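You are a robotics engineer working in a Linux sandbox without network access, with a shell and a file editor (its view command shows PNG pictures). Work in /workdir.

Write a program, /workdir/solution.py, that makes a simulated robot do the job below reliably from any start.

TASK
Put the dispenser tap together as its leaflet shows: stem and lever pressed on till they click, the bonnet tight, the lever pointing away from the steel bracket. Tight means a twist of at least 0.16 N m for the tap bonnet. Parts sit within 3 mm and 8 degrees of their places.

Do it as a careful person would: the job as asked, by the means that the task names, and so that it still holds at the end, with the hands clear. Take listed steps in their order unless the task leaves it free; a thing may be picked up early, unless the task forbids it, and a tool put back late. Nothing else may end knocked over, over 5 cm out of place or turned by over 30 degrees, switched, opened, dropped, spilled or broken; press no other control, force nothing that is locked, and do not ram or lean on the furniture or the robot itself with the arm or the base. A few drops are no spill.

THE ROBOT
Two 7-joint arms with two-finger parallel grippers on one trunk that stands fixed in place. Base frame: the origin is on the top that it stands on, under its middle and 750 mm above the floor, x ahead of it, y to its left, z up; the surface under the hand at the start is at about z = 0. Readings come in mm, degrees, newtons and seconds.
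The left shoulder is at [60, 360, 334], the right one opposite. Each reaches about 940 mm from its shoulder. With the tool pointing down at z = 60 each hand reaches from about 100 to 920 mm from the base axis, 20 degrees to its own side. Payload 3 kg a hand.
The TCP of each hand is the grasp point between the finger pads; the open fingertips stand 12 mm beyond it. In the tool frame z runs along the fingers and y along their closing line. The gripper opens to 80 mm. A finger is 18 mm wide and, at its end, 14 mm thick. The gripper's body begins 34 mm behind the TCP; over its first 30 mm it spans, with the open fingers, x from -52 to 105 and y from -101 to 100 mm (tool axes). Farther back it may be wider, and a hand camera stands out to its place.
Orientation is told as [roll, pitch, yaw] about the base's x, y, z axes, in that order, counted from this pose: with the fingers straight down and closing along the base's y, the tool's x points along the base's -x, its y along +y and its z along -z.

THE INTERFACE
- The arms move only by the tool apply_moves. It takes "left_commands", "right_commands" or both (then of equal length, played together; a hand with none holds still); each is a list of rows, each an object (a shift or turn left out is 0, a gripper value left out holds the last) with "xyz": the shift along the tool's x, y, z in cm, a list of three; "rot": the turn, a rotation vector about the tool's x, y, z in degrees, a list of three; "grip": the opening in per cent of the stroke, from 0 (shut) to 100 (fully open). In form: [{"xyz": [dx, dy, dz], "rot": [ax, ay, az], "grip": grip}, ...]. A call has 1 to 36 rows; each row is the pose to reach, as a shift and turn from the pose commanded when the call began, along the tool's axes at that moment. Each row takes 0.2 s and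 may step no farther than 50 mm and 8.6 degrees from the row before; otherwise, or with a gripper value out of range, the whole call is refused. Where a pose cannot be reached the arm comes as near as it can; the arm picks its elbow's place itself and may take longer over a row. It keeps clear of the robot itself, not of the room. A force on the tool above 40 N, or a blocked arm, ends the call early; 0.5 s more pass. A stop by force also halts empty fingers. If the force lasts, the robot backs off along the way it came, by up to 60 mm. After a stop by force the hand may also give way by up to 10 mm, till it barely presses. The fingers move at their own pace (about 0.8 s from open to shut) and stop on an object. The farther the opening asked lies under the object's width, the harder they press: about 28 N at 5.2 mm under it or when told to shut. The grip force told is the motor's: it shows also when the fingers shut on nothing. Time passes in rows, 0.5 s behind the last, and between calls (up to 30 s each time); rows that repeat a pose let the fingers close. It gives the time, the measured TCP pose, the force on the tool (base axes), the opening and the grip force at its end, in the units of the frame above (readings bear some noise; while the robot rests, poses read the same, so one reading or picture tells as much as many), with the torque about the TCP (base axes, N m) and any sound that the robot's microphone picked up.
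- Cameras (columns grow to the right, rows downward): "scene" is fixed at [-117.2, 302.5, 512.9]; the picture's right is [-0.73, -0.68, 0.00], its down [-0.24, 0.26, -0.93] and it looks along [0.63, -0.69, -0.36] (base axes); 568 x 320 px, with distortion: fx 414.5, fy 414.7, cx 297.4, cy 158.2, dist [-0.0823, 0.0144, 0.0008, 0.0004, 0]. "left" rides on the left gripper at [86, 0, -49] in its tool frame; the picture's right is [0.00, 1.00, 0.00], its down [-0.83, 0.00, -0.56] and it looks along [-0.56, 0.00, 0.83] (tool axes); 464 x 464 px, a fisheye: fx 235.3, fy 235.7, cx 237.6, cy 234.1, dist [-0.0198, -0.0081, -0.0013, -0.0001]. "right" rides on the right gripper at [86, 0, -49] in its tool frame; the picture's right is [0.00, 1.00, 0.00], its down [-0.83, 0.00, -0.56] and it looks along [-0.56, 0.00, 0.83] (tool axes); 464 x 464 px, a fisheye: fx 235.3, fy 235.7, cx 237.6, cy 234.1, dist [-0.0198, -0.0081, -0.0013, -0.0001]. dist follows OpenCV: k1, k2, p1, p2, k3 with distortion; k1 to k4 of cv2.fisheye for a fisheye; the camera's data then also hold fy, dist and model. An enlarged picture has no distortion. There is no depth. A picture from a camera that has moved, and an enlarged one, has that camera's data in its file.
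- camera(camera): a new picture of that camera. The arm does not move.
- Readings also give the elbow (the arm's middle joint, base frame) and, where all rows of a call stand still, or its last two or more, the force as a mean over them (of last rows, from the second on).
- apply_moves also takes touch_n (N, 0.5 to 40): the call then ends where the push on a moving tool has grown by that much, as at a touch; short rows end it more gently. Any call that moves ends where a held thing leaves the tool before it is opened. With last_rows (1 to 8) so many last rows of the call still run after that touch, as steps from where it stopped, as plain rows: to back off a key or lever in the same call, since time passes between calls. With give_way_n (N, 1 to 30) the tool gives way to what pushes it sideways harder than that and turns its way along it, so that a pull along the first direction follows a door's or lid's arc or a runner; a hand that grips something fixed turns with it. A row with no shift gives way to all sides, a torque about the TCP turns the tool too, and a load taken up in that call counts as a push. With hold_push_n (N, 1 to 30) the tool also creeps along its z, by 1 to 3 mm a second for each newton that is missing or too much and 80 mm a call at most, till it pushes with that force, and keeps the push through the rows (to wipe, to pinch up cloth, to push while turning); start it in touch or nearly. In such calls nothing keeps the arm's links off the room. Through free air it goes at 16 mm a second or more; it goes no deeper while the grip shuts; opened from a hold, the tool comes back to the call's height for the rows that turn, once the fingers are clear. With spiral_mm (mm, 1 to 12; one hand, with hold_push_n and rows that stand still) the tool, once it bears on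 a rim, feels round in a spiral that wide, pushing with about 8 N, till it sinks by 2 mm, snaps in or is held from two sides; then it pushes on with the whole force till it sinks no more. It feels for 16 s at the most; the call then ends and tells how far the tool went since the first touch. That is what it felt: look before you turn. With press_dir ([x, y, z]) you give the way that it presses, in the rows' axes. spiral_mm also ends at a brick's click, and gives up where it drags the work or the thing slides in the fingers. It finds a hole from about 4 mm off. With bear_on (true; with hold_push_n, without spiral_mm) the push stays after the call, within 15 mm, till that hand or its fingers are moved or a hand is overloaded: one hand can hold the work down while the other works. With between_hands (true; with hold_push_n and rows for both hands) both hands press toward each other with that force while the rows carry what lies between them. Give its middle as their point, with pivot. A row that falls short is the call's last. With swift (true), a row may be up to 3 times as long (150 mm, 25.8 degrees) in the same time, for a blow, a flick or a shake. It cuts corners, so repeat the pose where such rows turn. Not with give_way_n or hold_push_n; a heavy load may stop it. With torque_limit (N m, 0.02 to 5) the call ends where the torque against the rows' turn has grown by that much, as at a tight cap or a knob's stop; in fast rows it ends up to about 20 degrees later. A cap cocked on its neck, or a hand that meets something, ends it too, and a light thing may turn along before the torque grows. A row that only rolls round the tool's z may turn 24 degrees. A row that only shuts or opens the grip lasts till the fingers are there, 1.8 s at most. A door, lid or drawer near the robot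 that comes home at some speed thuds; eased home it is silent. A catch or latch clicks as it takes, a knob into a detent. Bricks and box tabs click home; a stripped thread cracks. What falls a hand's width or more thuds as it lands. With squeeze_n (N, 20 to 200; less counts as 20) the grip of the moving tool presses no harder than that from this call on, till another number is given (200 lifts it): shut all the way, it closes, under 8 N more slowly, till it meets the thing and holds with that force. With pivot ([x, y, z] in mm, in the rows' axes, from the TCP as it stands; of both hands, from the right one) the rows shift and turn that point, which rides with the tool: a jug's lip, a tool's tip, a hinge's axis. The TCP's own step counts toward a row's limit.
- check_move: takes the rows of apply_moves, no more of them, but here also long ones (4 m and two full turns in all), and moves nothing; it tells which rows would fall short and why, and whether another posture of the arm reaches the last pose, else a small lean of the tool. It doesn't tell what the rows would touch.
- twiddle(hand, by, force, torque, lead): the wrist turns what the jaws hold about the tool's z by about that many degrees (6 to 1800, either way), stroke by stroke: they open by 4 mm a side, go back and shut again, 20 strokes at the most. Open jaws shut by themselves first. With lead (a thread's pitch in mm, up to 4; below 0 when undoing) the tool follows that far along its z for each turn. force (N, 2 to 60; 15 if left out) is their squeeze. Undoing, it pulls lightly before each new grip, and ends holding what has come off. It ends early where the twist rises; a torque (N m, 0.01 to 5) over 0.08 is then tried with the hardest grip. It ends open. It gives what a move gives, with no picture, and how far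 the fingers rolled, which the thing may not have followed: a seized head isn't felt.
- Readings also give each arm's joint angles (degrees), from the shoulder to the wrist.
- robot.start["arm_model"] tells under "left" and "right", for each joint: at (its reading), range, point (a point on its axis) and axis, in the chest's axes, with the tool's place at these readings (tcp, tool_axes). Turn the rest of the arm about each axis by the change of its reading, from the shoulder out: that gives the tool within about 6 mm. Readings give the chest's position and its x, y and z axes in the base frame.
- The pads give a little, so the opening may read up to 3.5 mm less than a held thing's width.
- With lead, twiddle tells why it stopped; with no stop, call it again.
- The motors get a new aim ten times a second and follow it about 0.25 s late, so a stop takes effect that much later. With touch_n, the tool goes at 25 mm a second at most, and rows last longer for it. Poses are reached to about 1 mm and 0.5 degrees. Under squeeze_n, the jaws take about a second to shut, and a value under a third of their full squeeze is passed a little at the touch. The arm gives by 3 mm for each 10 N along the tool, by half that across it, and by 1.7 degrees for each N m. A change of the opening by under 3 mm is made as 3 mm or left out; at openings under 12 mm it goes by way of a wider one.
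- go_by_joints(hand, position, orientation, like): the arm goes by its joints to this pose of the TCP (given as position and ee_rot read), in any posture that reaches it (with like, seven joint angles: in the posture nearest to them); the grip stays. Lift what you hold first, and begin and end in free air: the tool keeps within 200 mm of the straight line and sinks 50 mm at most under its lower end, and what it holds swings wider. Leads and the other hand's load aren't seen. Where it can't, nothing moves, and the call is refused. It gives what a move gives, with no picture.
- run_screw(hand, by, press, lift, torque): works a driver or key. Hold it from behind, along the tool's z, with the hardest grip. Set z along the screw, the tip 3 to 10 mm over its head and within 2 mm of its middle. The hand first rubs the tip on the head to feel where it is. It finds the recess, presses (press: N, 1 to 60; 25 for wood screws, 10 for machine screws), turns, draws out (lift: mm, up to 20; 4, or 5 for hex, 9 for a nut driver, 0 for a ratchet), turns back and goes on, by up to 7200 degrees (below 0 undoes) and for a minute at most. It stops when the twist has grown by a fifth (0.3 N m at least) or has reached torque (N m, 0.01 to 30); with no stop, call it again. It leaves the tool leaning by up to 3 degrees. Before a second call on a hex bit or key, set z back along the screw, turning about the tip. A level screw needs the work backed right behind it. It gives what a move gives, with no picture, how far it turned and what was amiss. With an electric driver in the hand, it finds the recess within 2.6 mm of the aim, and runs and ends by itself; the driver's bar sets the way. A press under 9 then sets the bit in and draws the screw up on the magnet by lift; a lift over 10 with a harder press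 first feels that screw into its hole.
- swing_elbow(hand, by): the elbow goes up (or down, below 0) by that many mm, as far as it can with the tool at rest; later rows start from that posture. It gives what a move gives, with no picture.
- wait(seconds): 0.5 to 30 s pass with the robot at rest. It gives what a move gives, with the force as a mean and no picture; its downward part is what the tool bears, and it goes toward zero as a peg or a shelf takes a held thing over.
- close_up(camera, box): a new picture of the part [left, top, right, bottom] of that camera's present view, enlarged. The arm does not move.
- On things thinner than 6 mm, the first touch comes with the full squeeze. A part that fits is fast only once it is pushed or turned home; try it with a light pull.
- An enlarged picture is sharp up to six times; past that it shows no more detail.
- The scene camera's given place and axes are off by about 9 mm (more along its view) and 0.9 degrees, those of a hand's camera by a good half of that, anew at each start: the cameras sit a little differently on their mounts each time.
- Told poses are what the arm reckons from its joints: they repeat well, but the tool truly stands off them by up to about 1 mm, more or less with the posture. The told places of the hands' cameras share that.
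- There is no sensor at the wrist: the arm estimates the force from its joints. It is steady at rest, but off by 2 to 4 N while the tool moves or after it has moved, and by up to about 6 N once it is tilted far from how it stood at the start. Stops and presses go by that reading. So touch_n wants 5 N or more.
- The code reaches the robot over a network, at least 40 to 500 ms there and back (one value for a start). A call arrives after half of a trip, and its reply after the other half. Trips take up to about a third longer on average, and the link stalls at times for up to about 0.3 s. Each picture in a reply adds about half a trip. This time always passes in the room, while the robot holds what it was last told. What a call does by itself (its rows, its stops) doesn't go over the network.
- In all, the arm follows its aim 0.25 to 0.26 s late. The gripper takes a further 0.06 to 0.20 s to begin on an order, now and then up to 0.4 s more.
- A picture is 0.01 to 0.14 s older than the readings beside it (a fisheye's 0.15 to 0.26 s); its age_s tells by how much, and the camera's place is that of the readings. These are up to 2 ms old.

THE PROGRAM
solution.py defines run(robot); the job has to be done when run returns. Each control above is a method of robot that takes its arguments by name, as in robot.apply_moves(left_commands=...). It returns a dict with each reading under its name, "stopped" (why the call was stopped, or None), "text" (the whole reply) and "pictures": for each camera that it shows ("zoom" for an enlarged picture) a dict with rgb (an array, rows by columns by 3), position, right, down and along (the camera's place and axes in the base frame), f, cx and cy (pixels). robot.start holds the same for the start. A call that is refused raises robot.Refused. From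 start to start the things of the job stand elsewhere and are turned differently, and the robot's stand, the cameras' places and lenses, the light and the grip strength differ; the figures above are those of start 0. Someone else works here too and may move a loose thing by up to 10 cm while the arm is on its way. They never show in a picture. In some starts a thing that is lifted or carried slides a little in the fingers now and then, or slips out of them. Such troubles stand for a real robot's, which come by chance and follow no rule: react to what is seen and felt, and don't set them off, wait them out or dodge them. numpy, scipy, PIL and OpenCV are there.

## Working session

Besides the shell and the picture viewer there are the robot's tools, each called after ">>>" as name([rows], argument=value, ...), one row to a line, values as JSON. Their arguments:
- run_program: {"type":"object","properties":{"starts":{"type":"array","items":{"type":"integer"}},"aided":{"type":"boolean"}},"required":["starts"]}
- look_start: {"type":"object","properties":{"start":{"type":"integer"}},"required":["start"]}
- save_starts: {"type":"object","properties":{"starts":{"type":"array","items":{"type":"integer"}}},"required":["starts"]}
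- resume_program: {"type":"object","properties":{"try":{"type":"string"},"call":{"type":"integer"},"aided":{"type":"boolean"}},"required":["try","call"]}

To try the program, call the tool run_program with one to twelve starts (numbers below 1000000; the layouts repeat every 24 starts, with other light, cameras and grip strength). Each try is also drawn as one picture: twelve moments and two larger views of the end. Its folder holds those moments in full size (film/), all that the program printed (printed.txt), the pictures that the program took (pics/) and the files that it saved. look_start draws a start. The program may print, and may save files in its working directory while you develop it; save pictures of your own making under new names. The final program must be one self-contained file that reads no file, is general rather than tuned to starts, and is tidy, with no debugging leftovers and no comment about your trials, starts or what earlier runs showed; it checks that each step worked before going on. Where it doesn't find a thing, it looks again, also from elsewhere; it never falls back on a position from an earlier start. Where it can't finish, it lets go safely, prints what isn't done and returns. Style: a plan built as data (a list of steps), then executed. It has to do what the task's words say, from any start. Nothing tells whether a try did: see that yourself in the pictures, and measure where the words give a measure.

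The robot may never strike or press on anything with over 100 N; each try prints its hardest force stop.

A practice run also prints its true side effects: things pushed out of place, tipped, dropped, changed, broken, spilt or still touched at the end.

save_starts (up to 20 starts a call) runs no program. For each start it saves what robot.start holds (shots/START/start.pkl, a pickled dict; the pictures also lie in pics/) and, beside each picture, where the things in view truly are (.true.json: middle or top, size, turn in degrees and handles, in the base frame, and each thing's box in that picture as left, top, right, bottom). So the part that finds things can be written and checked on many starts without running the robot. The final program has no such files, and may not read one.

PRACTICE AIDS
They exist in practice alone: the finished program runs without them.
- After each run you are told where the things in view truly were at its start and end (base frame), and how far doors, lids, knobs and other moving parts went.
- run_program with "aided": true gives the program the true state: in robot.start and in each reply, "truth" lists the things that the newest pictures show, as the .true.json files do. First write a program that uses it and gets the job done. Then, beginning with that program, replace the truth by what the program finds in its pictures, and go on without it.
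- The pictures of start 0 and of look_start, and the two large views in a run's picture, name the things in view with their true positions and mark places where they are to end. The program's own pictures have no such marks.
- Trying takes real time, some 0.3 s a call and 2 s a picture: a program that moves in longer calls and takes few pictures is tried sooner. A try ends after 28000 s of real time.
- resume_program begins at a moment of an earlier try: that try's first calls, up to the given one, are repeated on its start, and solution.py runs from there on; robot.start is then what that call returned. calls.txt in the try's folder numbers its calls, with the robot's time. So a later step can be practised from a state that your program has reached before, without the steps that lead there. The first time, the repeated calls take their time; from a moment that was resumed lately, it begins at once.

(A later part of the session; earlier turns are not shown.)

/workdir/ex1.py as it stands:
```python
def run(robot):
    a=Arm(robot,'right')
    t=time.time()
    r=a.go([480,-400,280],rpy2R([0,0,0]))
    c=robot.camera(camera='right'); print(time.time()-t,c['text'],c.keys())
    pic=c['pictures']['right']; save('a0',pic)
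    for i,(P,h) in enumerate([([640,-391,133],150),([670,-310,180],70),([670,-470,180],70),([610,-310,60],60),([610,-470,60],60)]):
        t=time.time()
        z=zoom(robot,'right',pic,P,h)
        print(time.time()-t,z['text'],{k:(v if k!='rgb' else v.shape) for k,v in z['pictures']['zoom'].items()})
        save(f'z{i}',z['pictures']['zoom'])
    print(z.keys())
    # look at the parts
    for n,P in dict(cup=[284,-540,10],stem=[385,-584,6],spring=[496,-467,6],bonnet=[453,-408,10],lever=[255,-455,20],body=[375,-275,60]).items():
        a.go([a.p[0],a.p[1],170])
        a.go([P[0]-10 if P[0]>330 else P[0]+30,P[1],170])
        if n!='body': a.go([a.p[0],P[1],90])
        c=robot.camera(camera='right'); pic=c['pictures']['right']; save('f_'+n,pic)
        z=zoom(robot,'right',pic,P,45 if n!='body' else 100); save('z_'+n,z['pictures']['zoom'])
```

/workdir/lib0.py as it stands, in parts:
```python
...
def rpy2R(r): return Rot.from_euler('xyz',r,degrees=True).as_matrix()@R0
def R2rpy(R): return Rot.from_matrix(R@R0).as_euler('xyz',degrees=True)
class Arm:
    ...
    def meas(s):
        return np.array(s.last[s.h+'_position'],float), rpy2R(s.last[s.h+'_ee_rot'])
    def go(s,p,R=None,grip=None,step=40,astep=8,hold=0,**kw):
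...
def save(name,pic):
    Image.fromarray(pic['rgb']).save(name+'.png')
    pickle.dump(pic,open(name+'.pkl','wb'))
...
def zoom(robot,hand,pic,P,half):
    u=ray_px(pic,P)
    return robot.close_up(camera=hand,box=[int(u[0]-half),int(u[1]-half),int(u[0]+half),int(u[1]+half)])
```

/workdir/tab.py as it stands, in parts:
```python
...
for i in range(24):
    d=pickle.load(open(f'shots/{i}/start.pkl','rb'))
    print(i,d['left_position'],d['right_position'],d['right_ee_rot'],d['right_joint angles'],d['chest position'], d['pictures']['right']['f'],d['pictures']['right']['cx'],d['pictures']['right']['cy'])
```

```bash
cd /workdir; ls runs/005_start0 runs/005_start0/*/ | head -120; cat runs/005_start0/calls.txt | cut -c1-250
```

```text
runs/005_start0:
a0.pkl
a0.png
calls.txt
f_body.pkl
f_body.png
f_bonnet.pkl
f_bonnet.png
f_cup.pkl
f_cup.png
f_lever.pkl
f_lever.png
f_spring.pkl
f_spring.png
f_stem.pkl
f_stem.png
film
film.png
pics
printed.txt
solution.py
z0.pkl
z0.png
z1.pkl
z1.png
z2.pkl
z2.png
z3.pkl
z3.png
z4.pkl
z4.png
z_body.pkl
z_body.png
z_bonnet.pkl
z_bonnet.png
z_cup.pkl
z_cup.png
z_lever.pkl
z_lever.png
z_spring.pkl
z_spring.png
z_stem.pkl
z_stem.png

runs/005_start0/film/:
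00_0s.png
01_5s.png
02_5s.png
03_11s.png
04_16s.png
05_16s.png
06_22s.png
07_22s.png
08_29s.png
09_34s.png
10_34s.png
11_34s.png

runs/005_start0/pics/:
000_left.json
000_left.png
000_right.json
000_right.png
000_scene.json
000_scene.png
002_right.json
002_right.png
003_zoom.json
003_zoom.png
004_zoom.json
004_zoom.png
005_zoom.json
005_zoom.png
006_zoom.json
006_zoom.png
007_zoom.json
007_zoom.png
012_right.json
012_right.png
013_zoom.json
013_zoom.png
018_right.json
018_right.png
019_zoom.json
019_zoom.png
024_right.json
024_right.png
025_zoom.json
025_zoom.png
030_right.json
030_right.png
031_zoom.json
031_zoom.png
036_right.json
036_right.png
037_zoom.json
037_zoom.png
041_right.json
041_right.png
042_zoom.json
042_zoom.png
1 2.3 s apply_moves
2 2.4 s camera
3 2.5 s close_up
4 2.7 s close_up
5 2.9 s close_up
6 3.1 s close_up
7 3.3 s close_up
8 5.4 s apply_moves
9 7.9 s apply_moves
10 8.8 s apply_moves
11 8.9 s camera
12 9.1 s close_up
13 10.4 s apply_moves
14 11.3 s apply_moves
15 12.1 s apply_moves
16 12.1 s camera
17 12.3 s close_up
18 14.0 s apply_moves
19 16.3 s apply_moves
20 18.0 s apply_moves
21 18.1 s camera
22 18.3 s close_up
23 20.1 s apply_moves
24 21.8 s apply_moves
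25 22.8 s apply_moves
26 22.8 s camera
27 23.0 s close_up
28 24.1 s apply_moves
29 28.6 s apply_moves
30 29.4 s apply_moves
31 29.4 s camera
32 29.6 s close_up
33 30.7 s apply_moves
34 33.7 s apply_moves
35 33.8 s camera
36 34.0 s close_up
```

View /workdir/runs/005_start0/film.png

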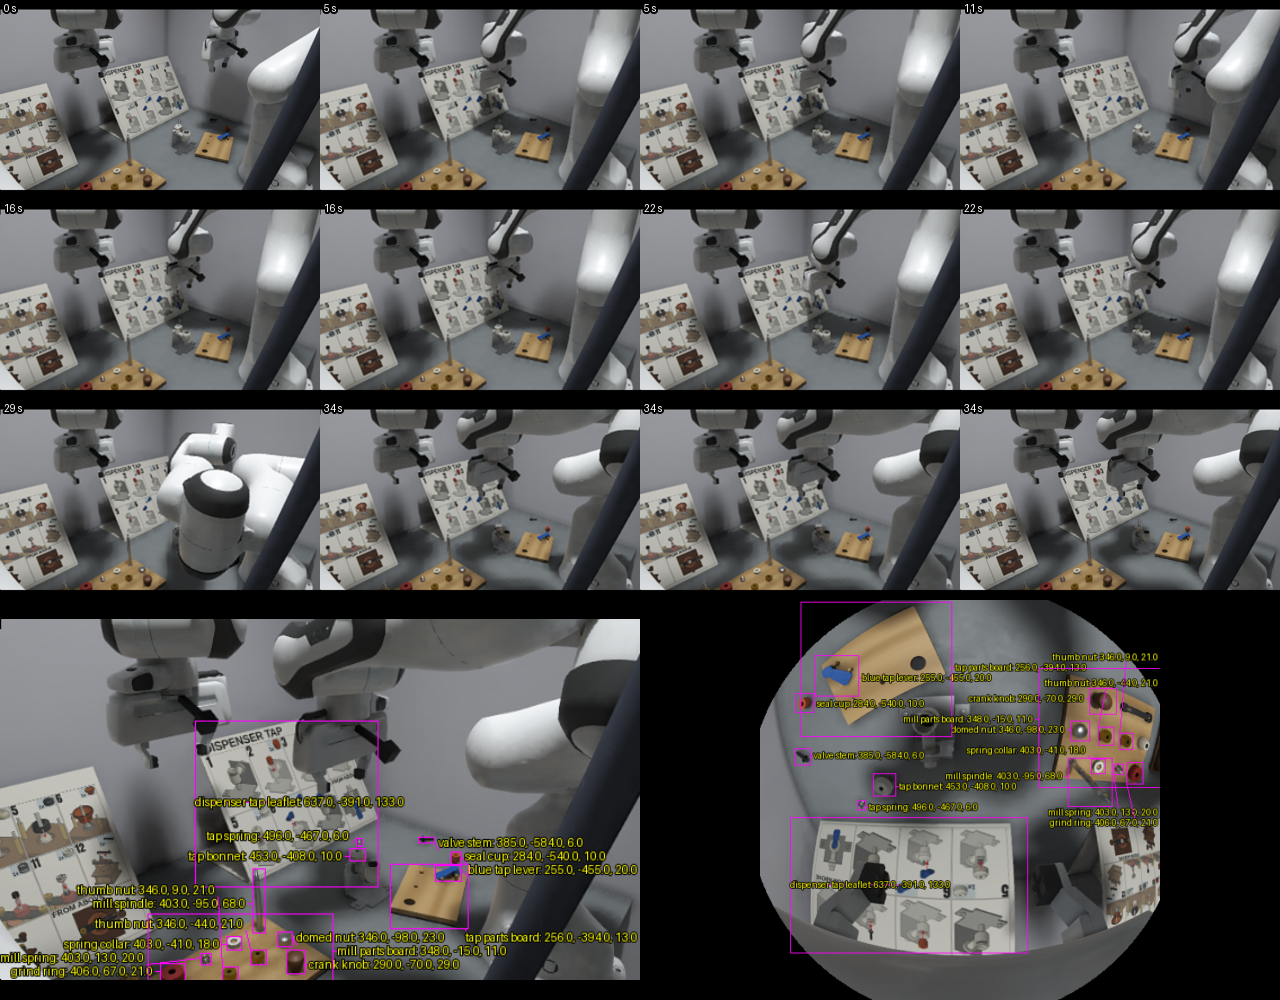

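```bash
cd /workdir; cat > mont.py <<'E'
import sys
from PIL import Image, ImageDraw
def mont(files,out,cols=3,scale=1,rot=0,label=True):
    ims=[Image.open(f).convert('RGB') for f in files]
    if rot: ims=[i.rotate(rot) for i in ims]
    W=max(i.size[0] for i in ims);H=max(i.size[1] for i in ims)
    W=int(W*scale);H=int(H*scale)
    rows=(len(ims)+cols-1)//cols
    m=Image.new('RGB',(W*cols,H*rows))
    for k,im in enumerate(ims):
        im=im.resize((int(im.size[0]*scale),int(im.size[1]*scale)),Image.LANCZOS)
        if label: ImageDraw.Draw(im).text((3,3),'/'.join(files[k].split('/')[-3:]).replace('runs/',''),fill=(255,255,0))
        m.paste(im,((k%cols)*W,(k//cols)*H))
    m.save(out)
if __name__=='__main__':
    a=sys.argv[1:]
    mont(a[4:],a[0],int(a[1]),float(a[2]),int(a[3]))
E
R=runs/005_start0; python3 mont.py v/m1.png 2 1.6 180 $R/z1.png $R/z2.png $R/z3.png $R/z4.png; python3 mont.py v/m2.png 3 1.2 0 $R/z_*.png;  python3 mont.py v/m3.png 3 1.2 0 $R/f_*.png; python3 -c "
import pickle,glob
for f in sorted(glob.glob('$R/f_*.pkl')): print(f,pickle.load(open(f,'rb'))['position'])"
```

```text
runs/005_start0/f_body.pkl [ 290.9 -272.9  290.8]
runs/005_start0/f_bonnet.pkl [ 354.9 -407.3  139.4]
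runs/005_start0/f_cup.pkl [ 227.9 -539.7  139.5]
runs/005_start0/f_lever.pkl [ 210.3 -451.8  210.5]
runs/005_start0/f_spring.pkl [ 398.  -466.7  140.1]
runs/005_start0/f_stem.pkl [ 241.  -548.6  217. ]
```

View /workdir/v/m1.png

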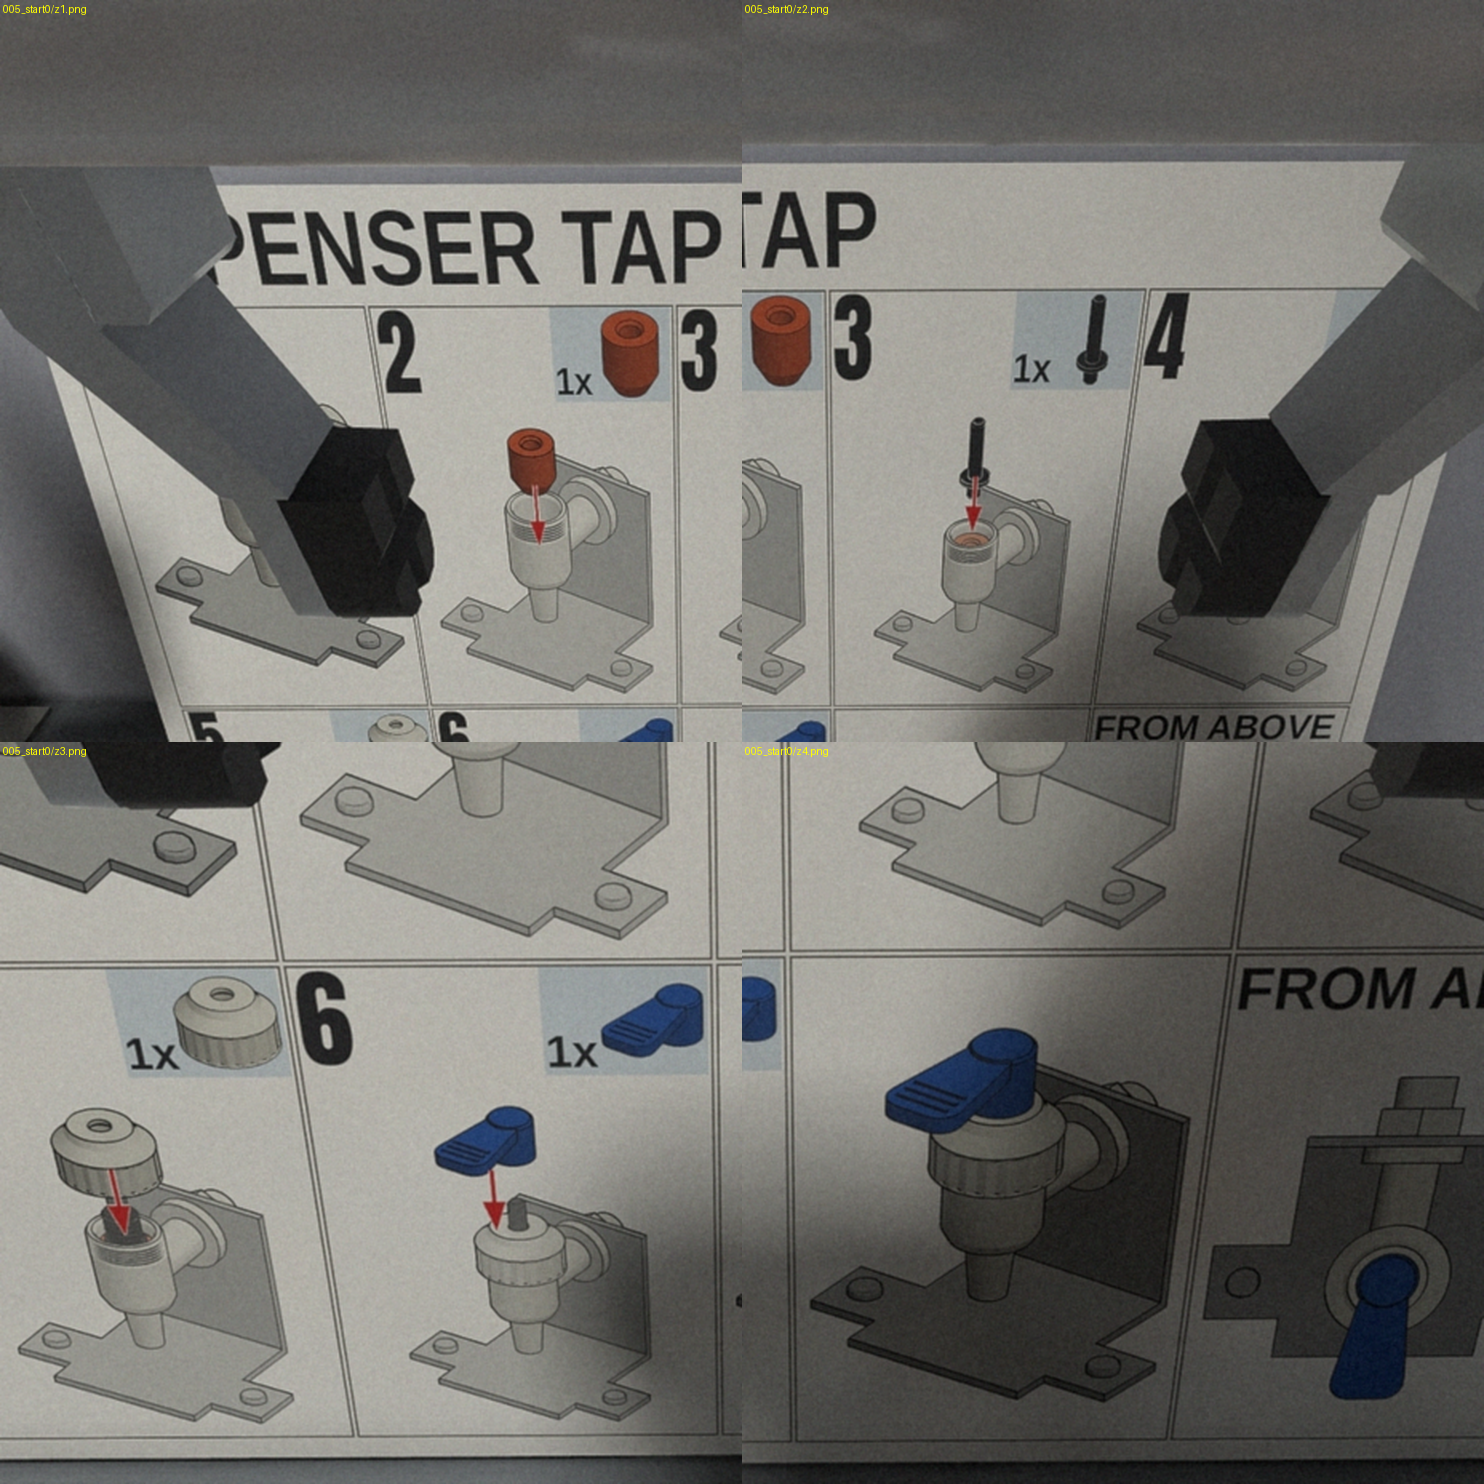

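View /workdir/v/m2.png

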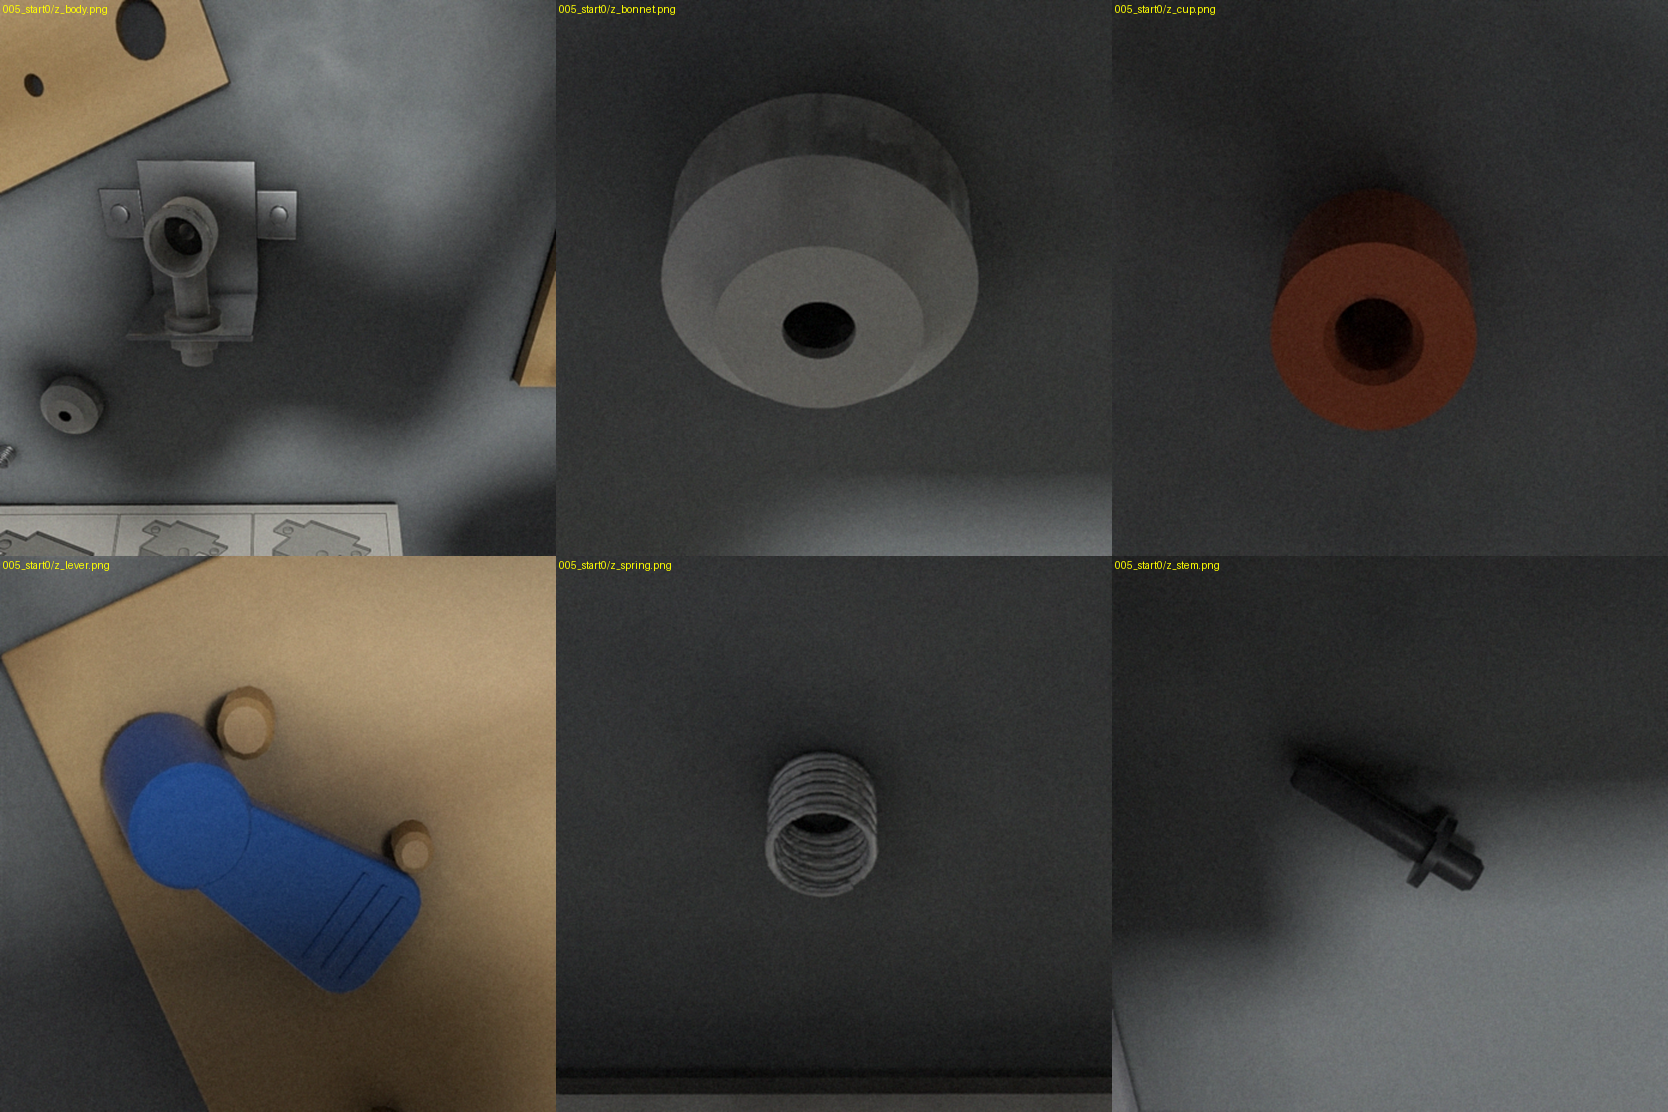

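View /workdir/v/m3.png

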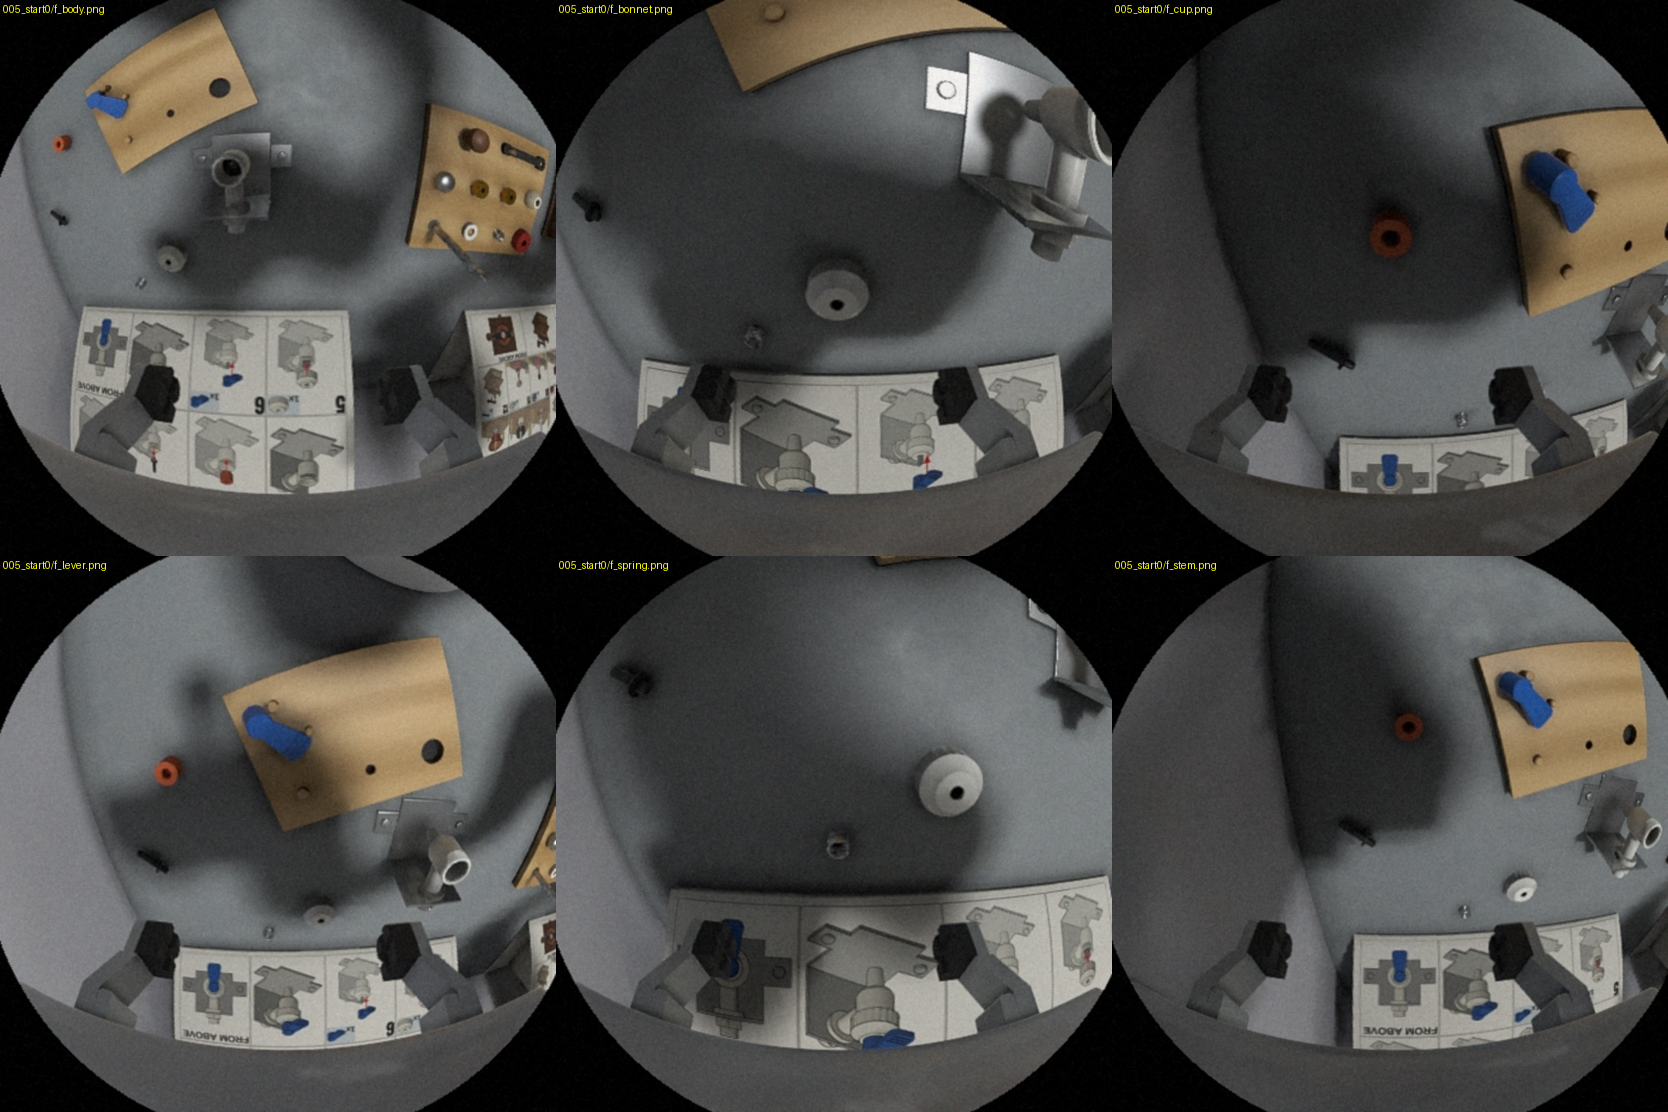

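```bash
cd /workdir; cat > geo.py <<'E'
import numpy as np, cv2, pickle, json
from PIL import Image
def project(pic,P):
    d=np.asarray(P,float)-pic['position']
    x,y,z=d@pic['right'],d@pic['down'],d@pic['along']
    if pic.get('model')=='fisheye':
        r=np.hypot(x,y)+1e-9; th=np.arctan2(r,z); k=pic['dist']
        td=th*(1+k[0]*th**2+k[1]*th**4+k[2]*th**6+k[3]*th**8)
        return np.stack([pic['cx']+pic['f']*td*x/r,pic['cy']+pic['fy']*td*y/r],-1)
    return np.stack([pic['cx']+pic['f']*x/z,pic['cy']+pic['f']*y/z],-1)
def topview(pic,x0=100,x1=700,y0=-850,y1=-50,z=0,s=1.0):
    X,Y=np.meshgrid(np.arange(x1,x0,-s),np.arange(y1,y0,-s),indexing='ij')
    uv=project(pic,np.stack([X,Y,np.full_like(X,z)],-1)).astype(np.float32)
    return cv2.remap(pic['rgb'],uv[...,0],uv[...,1],cv2.INTER_CUBIC)
def truth(i):
    T={}
    for c in ['scene','left','right']:
        for t in json.load(open(f'shots/{i}/pics/000_{c}.true.json'))['things']: T[t['name']]=t
    return T
E
python3 - <<'E'
from geo import *
for part in range(2):
    tiles=[]
    for i in range(12*part,12*part+12):
        d=pickle.load(open(f'shots/{i}/start.pkl','rb'))
        im=topview(d['pictures']['right'],s=1.6)
        im=np.clip(im*(110/np.median(im)),0,255).astype(np.uint8)
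        for y in range(-800,-50,100):
            u=int((-50-y)/1.6); cv2.line(im,(u,0),(u,10),(255,255,0)); cv2.putText(im,str(y),(u-15,20),0,0.35,(255,255,0))
        for x in range(200,700,100):
            v=int((700-x)/1.6); cv2.line(im,(0,v),(10,v),(255,255,0)); cv2.putText(im,str(x),(10,v+3),0,0.35,(255,255,0))
        cv2.putText(im,str(i),(460,360),0,0.7,(0,255,0))
        tiles.append(im)
        T=truth(i); print(i,[(n,T[n]['centre'],T[n]['yaw'],T[n]['size'],T[n]['tilt']) for n in ['dispenser tap leaflet'] if n in T], T.get('mill parts board',{}).get('centre'))
    m=np.vstack([np.hstack(tiles[r*3:r*3+3]) for r in range(4)])
    Image.fromarray(m).save(f'v/top{part}.png')
E
```

```text
0 [] [348.0, -15.0, 11.0]
1 [] [348.0, -15.0, 11.0]
2 [('dispenser tap leaflet', [568.0, -400.0, 133.0], -83.0, [420.0, 193.0, 265.0], 0)] None
3 [] [348.0, -15.0, 11.0]
4 [('dispenser tap leaflet', [599.0, -202.0, 133.0], -88.0, [420.0, 193.0, 265.0], 0)] [348.0, 85.0, 11.0]
5 [] [348.0, 85.0, 11.0]
6 [('dispenser tap leaflet', [617.0, -472.0, 133.0], -98.0, [420.0, 193.0, 265.0], 0)] [348.0, -115.0, 11.0]
7 [('dispenser tap leaflet', [608.0, -225.0, 133.0], -100.0, [420.0, 193.0, 265.0], 0)] [348.0, 85.0, 11.0]
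8 [('dispenser tap leaflet', [645.0, -400.0, 133.0], -89.0, [420.0, 193.0, 265.0], 0)] [348.0, -15.0, 11.0]
9 [('dispenser tap leaflet', [635.0, -456.0, 133.0], -92.0, [420.0, 193.0, 265.0], 0)] [348.0, -115.0, 11.0]
10 [('dispenser tap leaflet', [581.0, -241.0, 133.0], -82.0, [420.0, 193.0, 265.0], 0)] [348.0, 85.0, 11.0]
11 [('dispenser tap leaflet', [623.0, -368.0, 133.0], -85.0, [420.0, 193.0, 265.0], 0)] [348.0, -15.0, 11.0]
12 [('dispenser tap leaflet', [636.0, -307.0, 133.0], -91.0, [420.0, 193.0, 265.0], 0)] [348.0, 85.0, 11.0]
13 [('dispenser tap leaflet', [596.0, -290.0, 133.0], -94.0, [420.0, 193.0, 265.0], 0)] [348.0, 85.0, 11.0]
14 [('dispenser tap leaflet', [610.0, -320.0, 133.0], -90.0, [420.0, 193.0, 265.0], 0)] [348.0, 85.0, 11.0]
15 [('dispenser tap leaflet', [629.0, -257.0, 133.0], -88.0, [420.0, 193.0, 265.0], 0)] [348.0, 85.0, 11.0]
16 [('dispenser tap leaflet', [616.0, -295.0, 133.0], -87.0, [420.0, 193.0, 265.0], 0)] [348.0, 85.0, 11.0]
17 [('dispenser tap leaflet', [621.0, -244.0, 133.0], -89.0, [420.0, 193.0, 265.0], 0)] [348.0, 85.0, 11.0]
18 [('dispenser tap leaflet', [601.0, -229.0, 133.0], -88.0, [420.0, 193.0, 265.0], 0)] [348.0, 85.0, 11.0]
19 [('dispenser tap leaflet', [567.0, -390.0, 133.0], -91.0, [420.0, 193.0, 265.0], 0)] None
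20 [('dispenser tap leaflet', [604.0, -220.0, 133.0], -100.0, [420.0, 193.0, 265.0], 0)] [348.0, 85.0, 11.0]
21 [('dispenser tap leaflet', [594.0, -285.0, 133.0], -84.0, [420.0, 193.0, 265.0], 0)] [348.0, 85.0, 11.0]
22 [('dispenser tap leaflet', [577.0, -336.0, 133.0], -86.0, [420.0, 193.0, 265.0], 0)] [348.0, -15.0, 11.0]
23 [('dispenser tap leaflet', [542.0, -268.0, 133.0], -86.0, [420.0, 193.0, 265.0], 0)] [348.0, 85.0, 11.0]
```

View /workdir/v/top0.png

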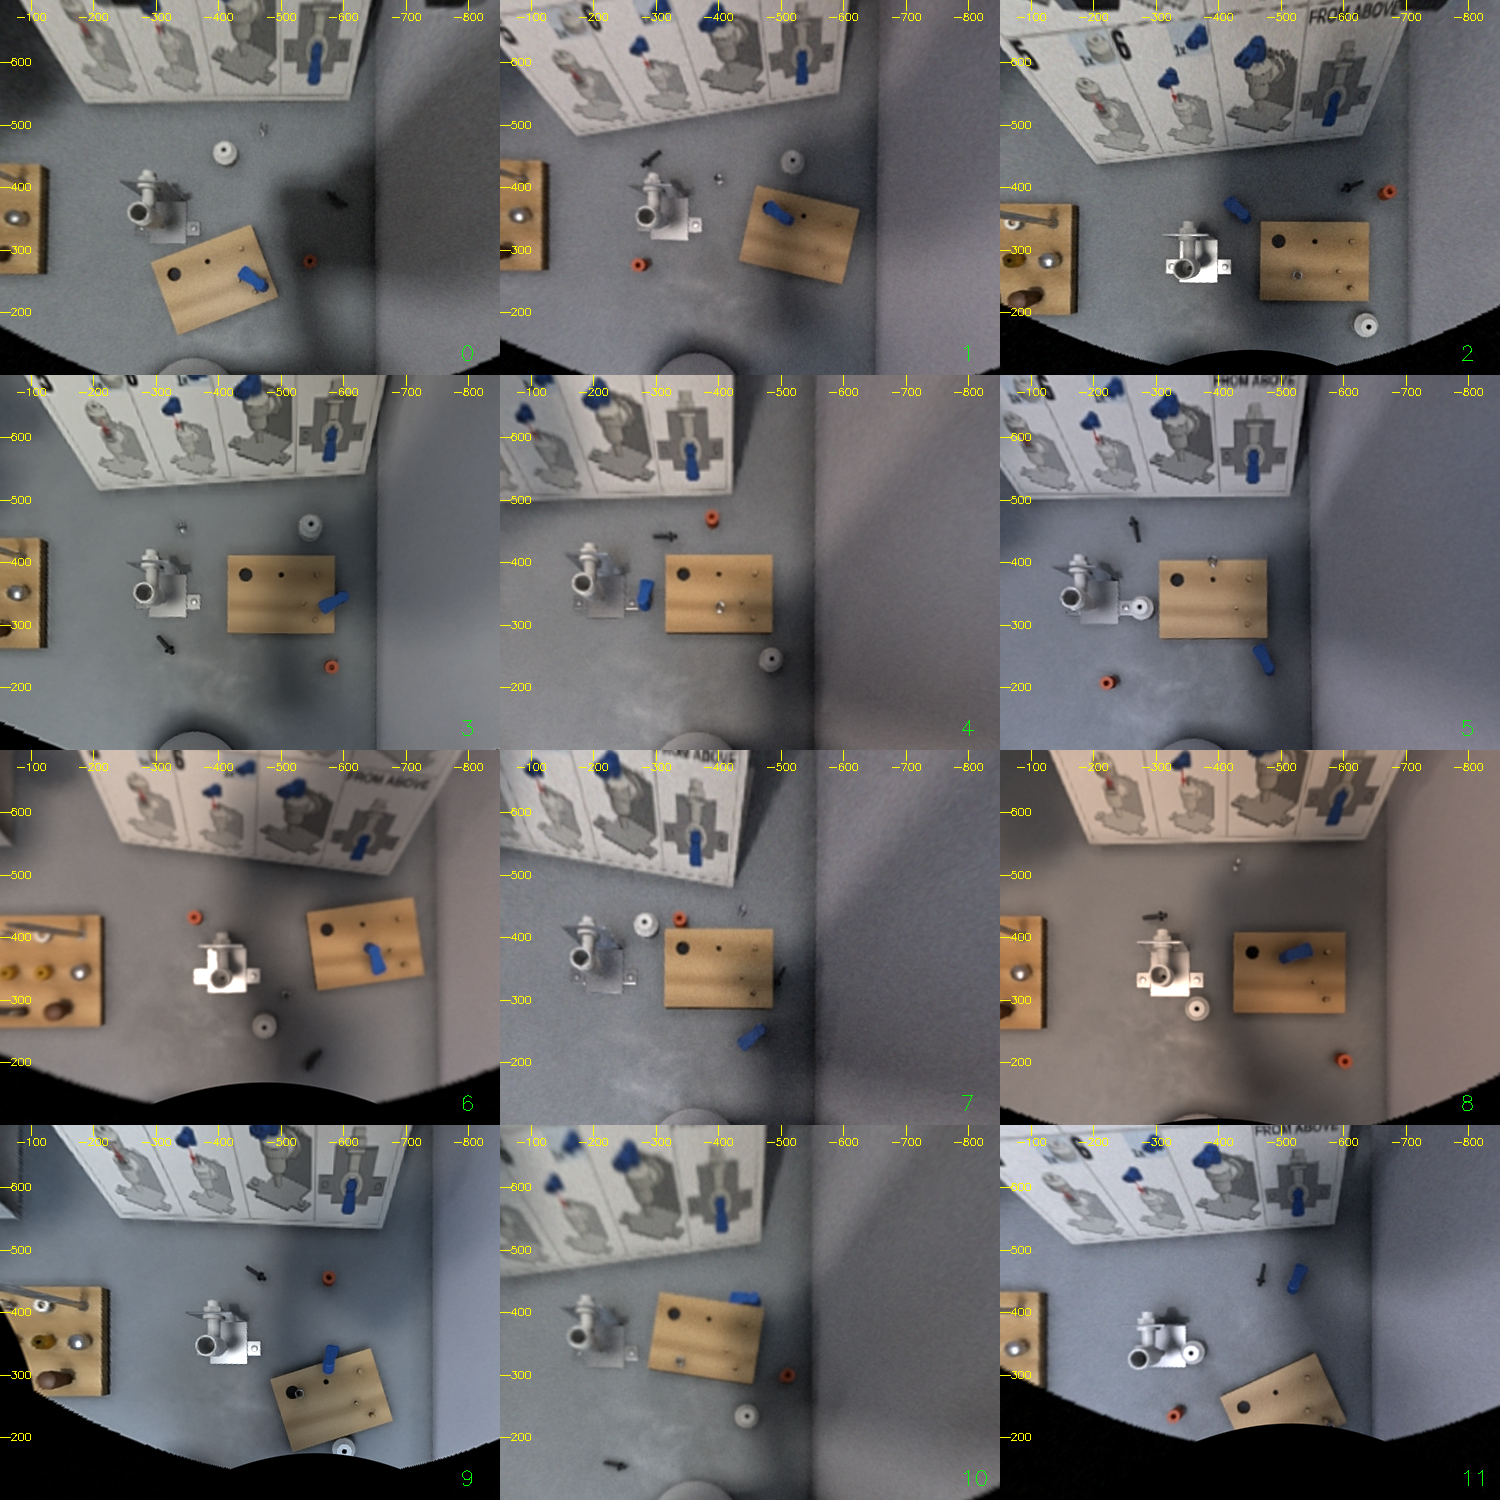

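View /workdir/v/top1.png

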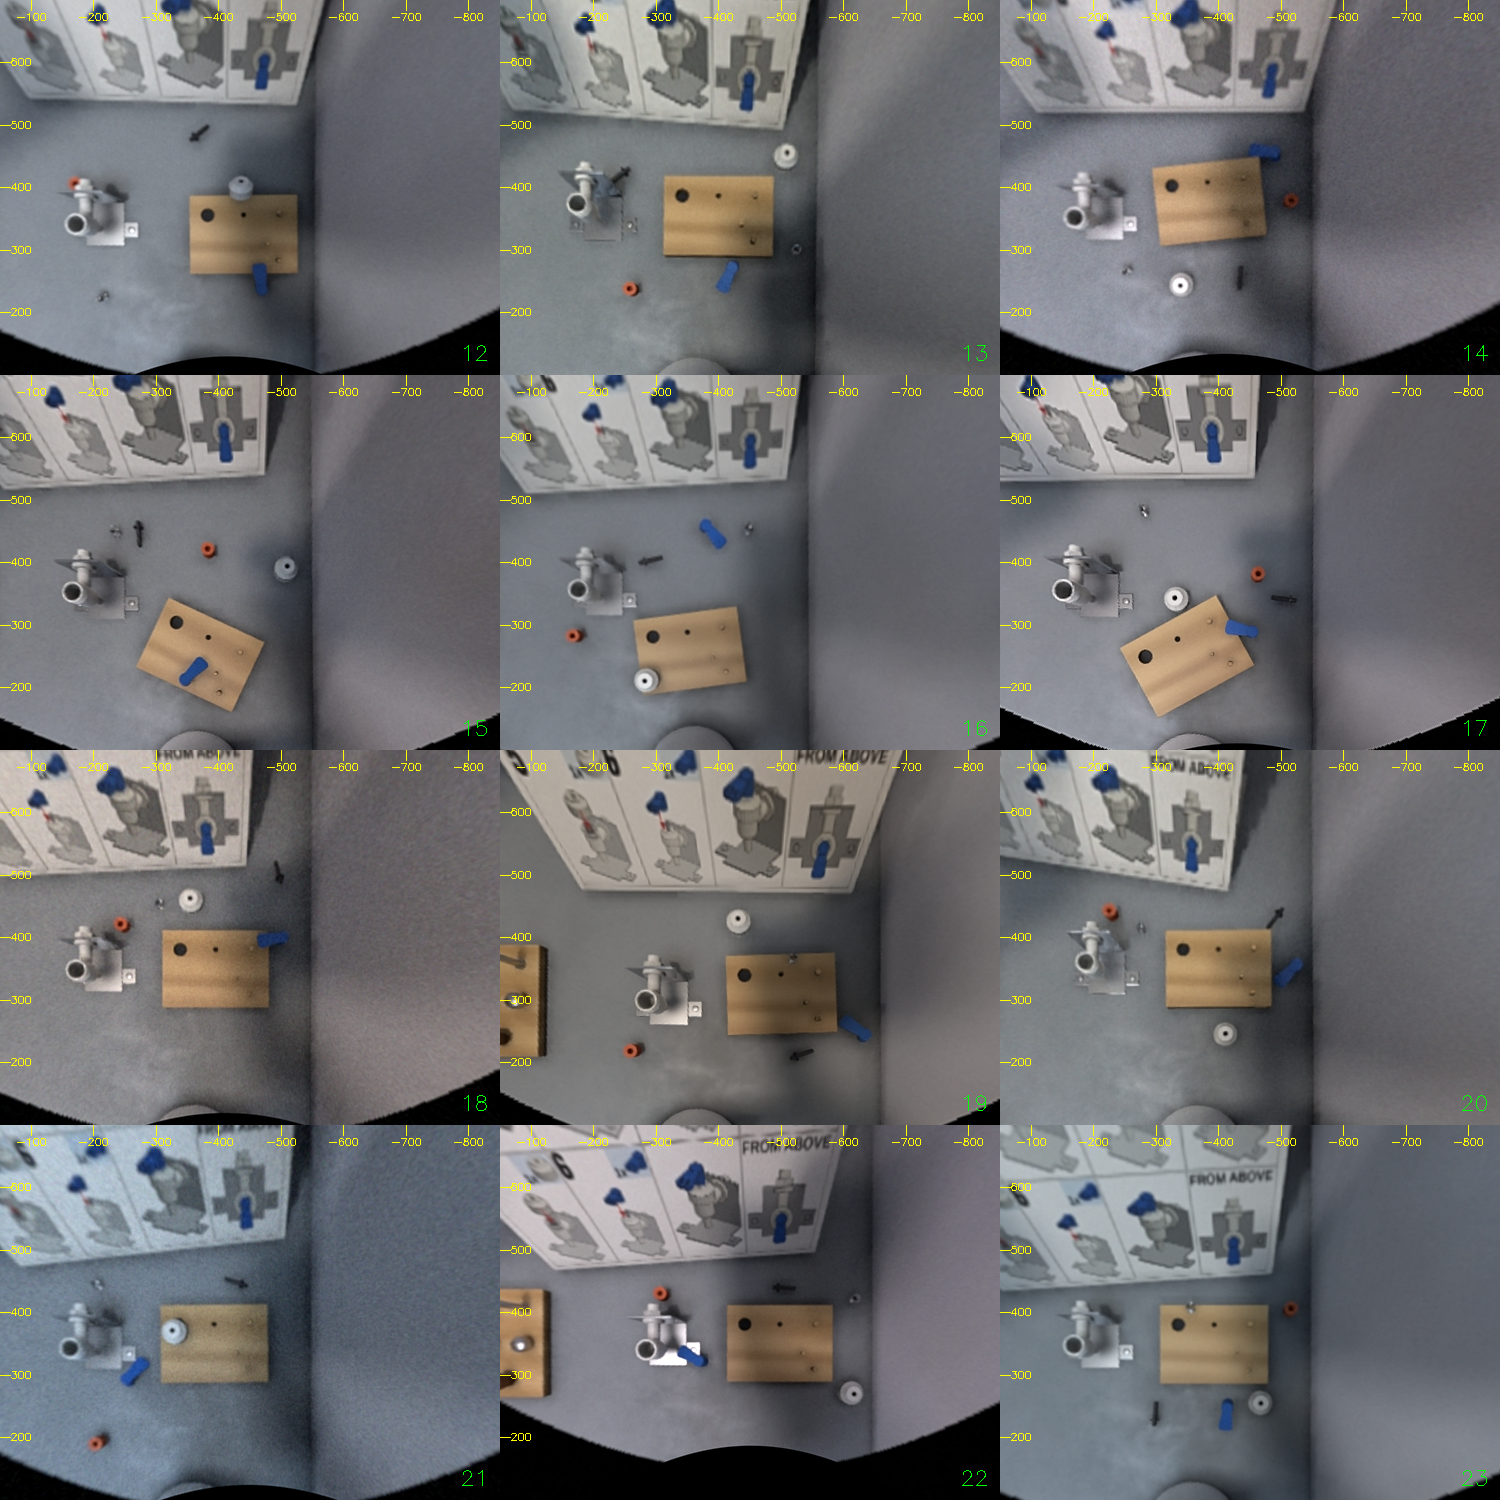

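```bash
cd /workdir; cat >> lib0.py <<'E'
CAM_P=np.array([86.,0,-49]); CAM_R=np.array([[0,1,0],[-0.828,0,-0.5607],[-0.5607,0,0.828]]).T
def lookat(C,T,up):
    a=np.array(T,float)-C; a/=np.linalg.norm(a)
    dn=-np.array(up,float); dn-=a*(dn@a); dn/=np.linalg.norm(dn)
    Rc=np.stack([np.cross(dn,a),dn,a],1)
    R=Rot.from_matrix(Rc@CAM_R.T).as_matrix()
    return np.array(C,float)-R@CAM_P,R
def joints(a,p,R,like=None):
    kw={} if like is None else dict(like=list(map(float,like)))
    a.last=a.r.go_by_joints(hand=a.h,position=list(map(float,p)),orientation=R2rpy(R).tolist(),**kw)
    a.p,a.R=a.meas()
    return a.last
def st(a):
    l=a.last; h=a.h
    return f"t={l['clock']} p={l[h+'_position']} r={l[h+'_ee_rot']} q={l[h+'_joint angles']} el={l[h+'_elbow']} F={l[h+'_wrist_force']} op={l[h+'_opening']} stop={l['stopped']}"
E
cat > ex2.py <<'E'
def run(robot):
    a=Arm(robot,'right'); b=Arm(robot,'left')
    b.go([500,150,400])
    p,R=lookat(np.array([400,150,380.]),[400,-200,380],[0,0,-1])
    print(p,R2rpy(R))
    try:
        joints(b,p,R)
    except robot.Refused as e: print('refused',e)
    print(b.last['text'])
    a.go([400,-220,320]); print(st(a))
    for i,yaw in enumerate([0,45,90,135,90,0,-45,-90]):
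        a.go([400,-220,320],rpy2R([0,0,yaw]),grip=100 if i<4 else 20); print(st(a))
        pic=robot.camera(camera='left')['pictures']['left']
        pic['tcp']=a.meas(); pic['q']=a.last['right_joint angles']
        save(f'f{i}',pic)
        for k,(P,h) in enumerate([([400,-220,430],100),([400,-220,345],70),([400,-220,320],38)]):
            z=zoom(robot,'left',pic,P,h)['pictures']['zoom']; z['tcp']=a.meas(); z['q']=pic['q']; save(f'z{i}_{k}',z)
    r=robot.check_move(right_commands=[{'xyz':[20,-10,30]},{'xyz':[25,-14,30]}]); print(r)
    r=robot.check_move(right_commands=[{'xyz':[0,0,1]}]); print(r)
E
cat lib0.py ex2.py > solution.py
```

```text
(no output)
```

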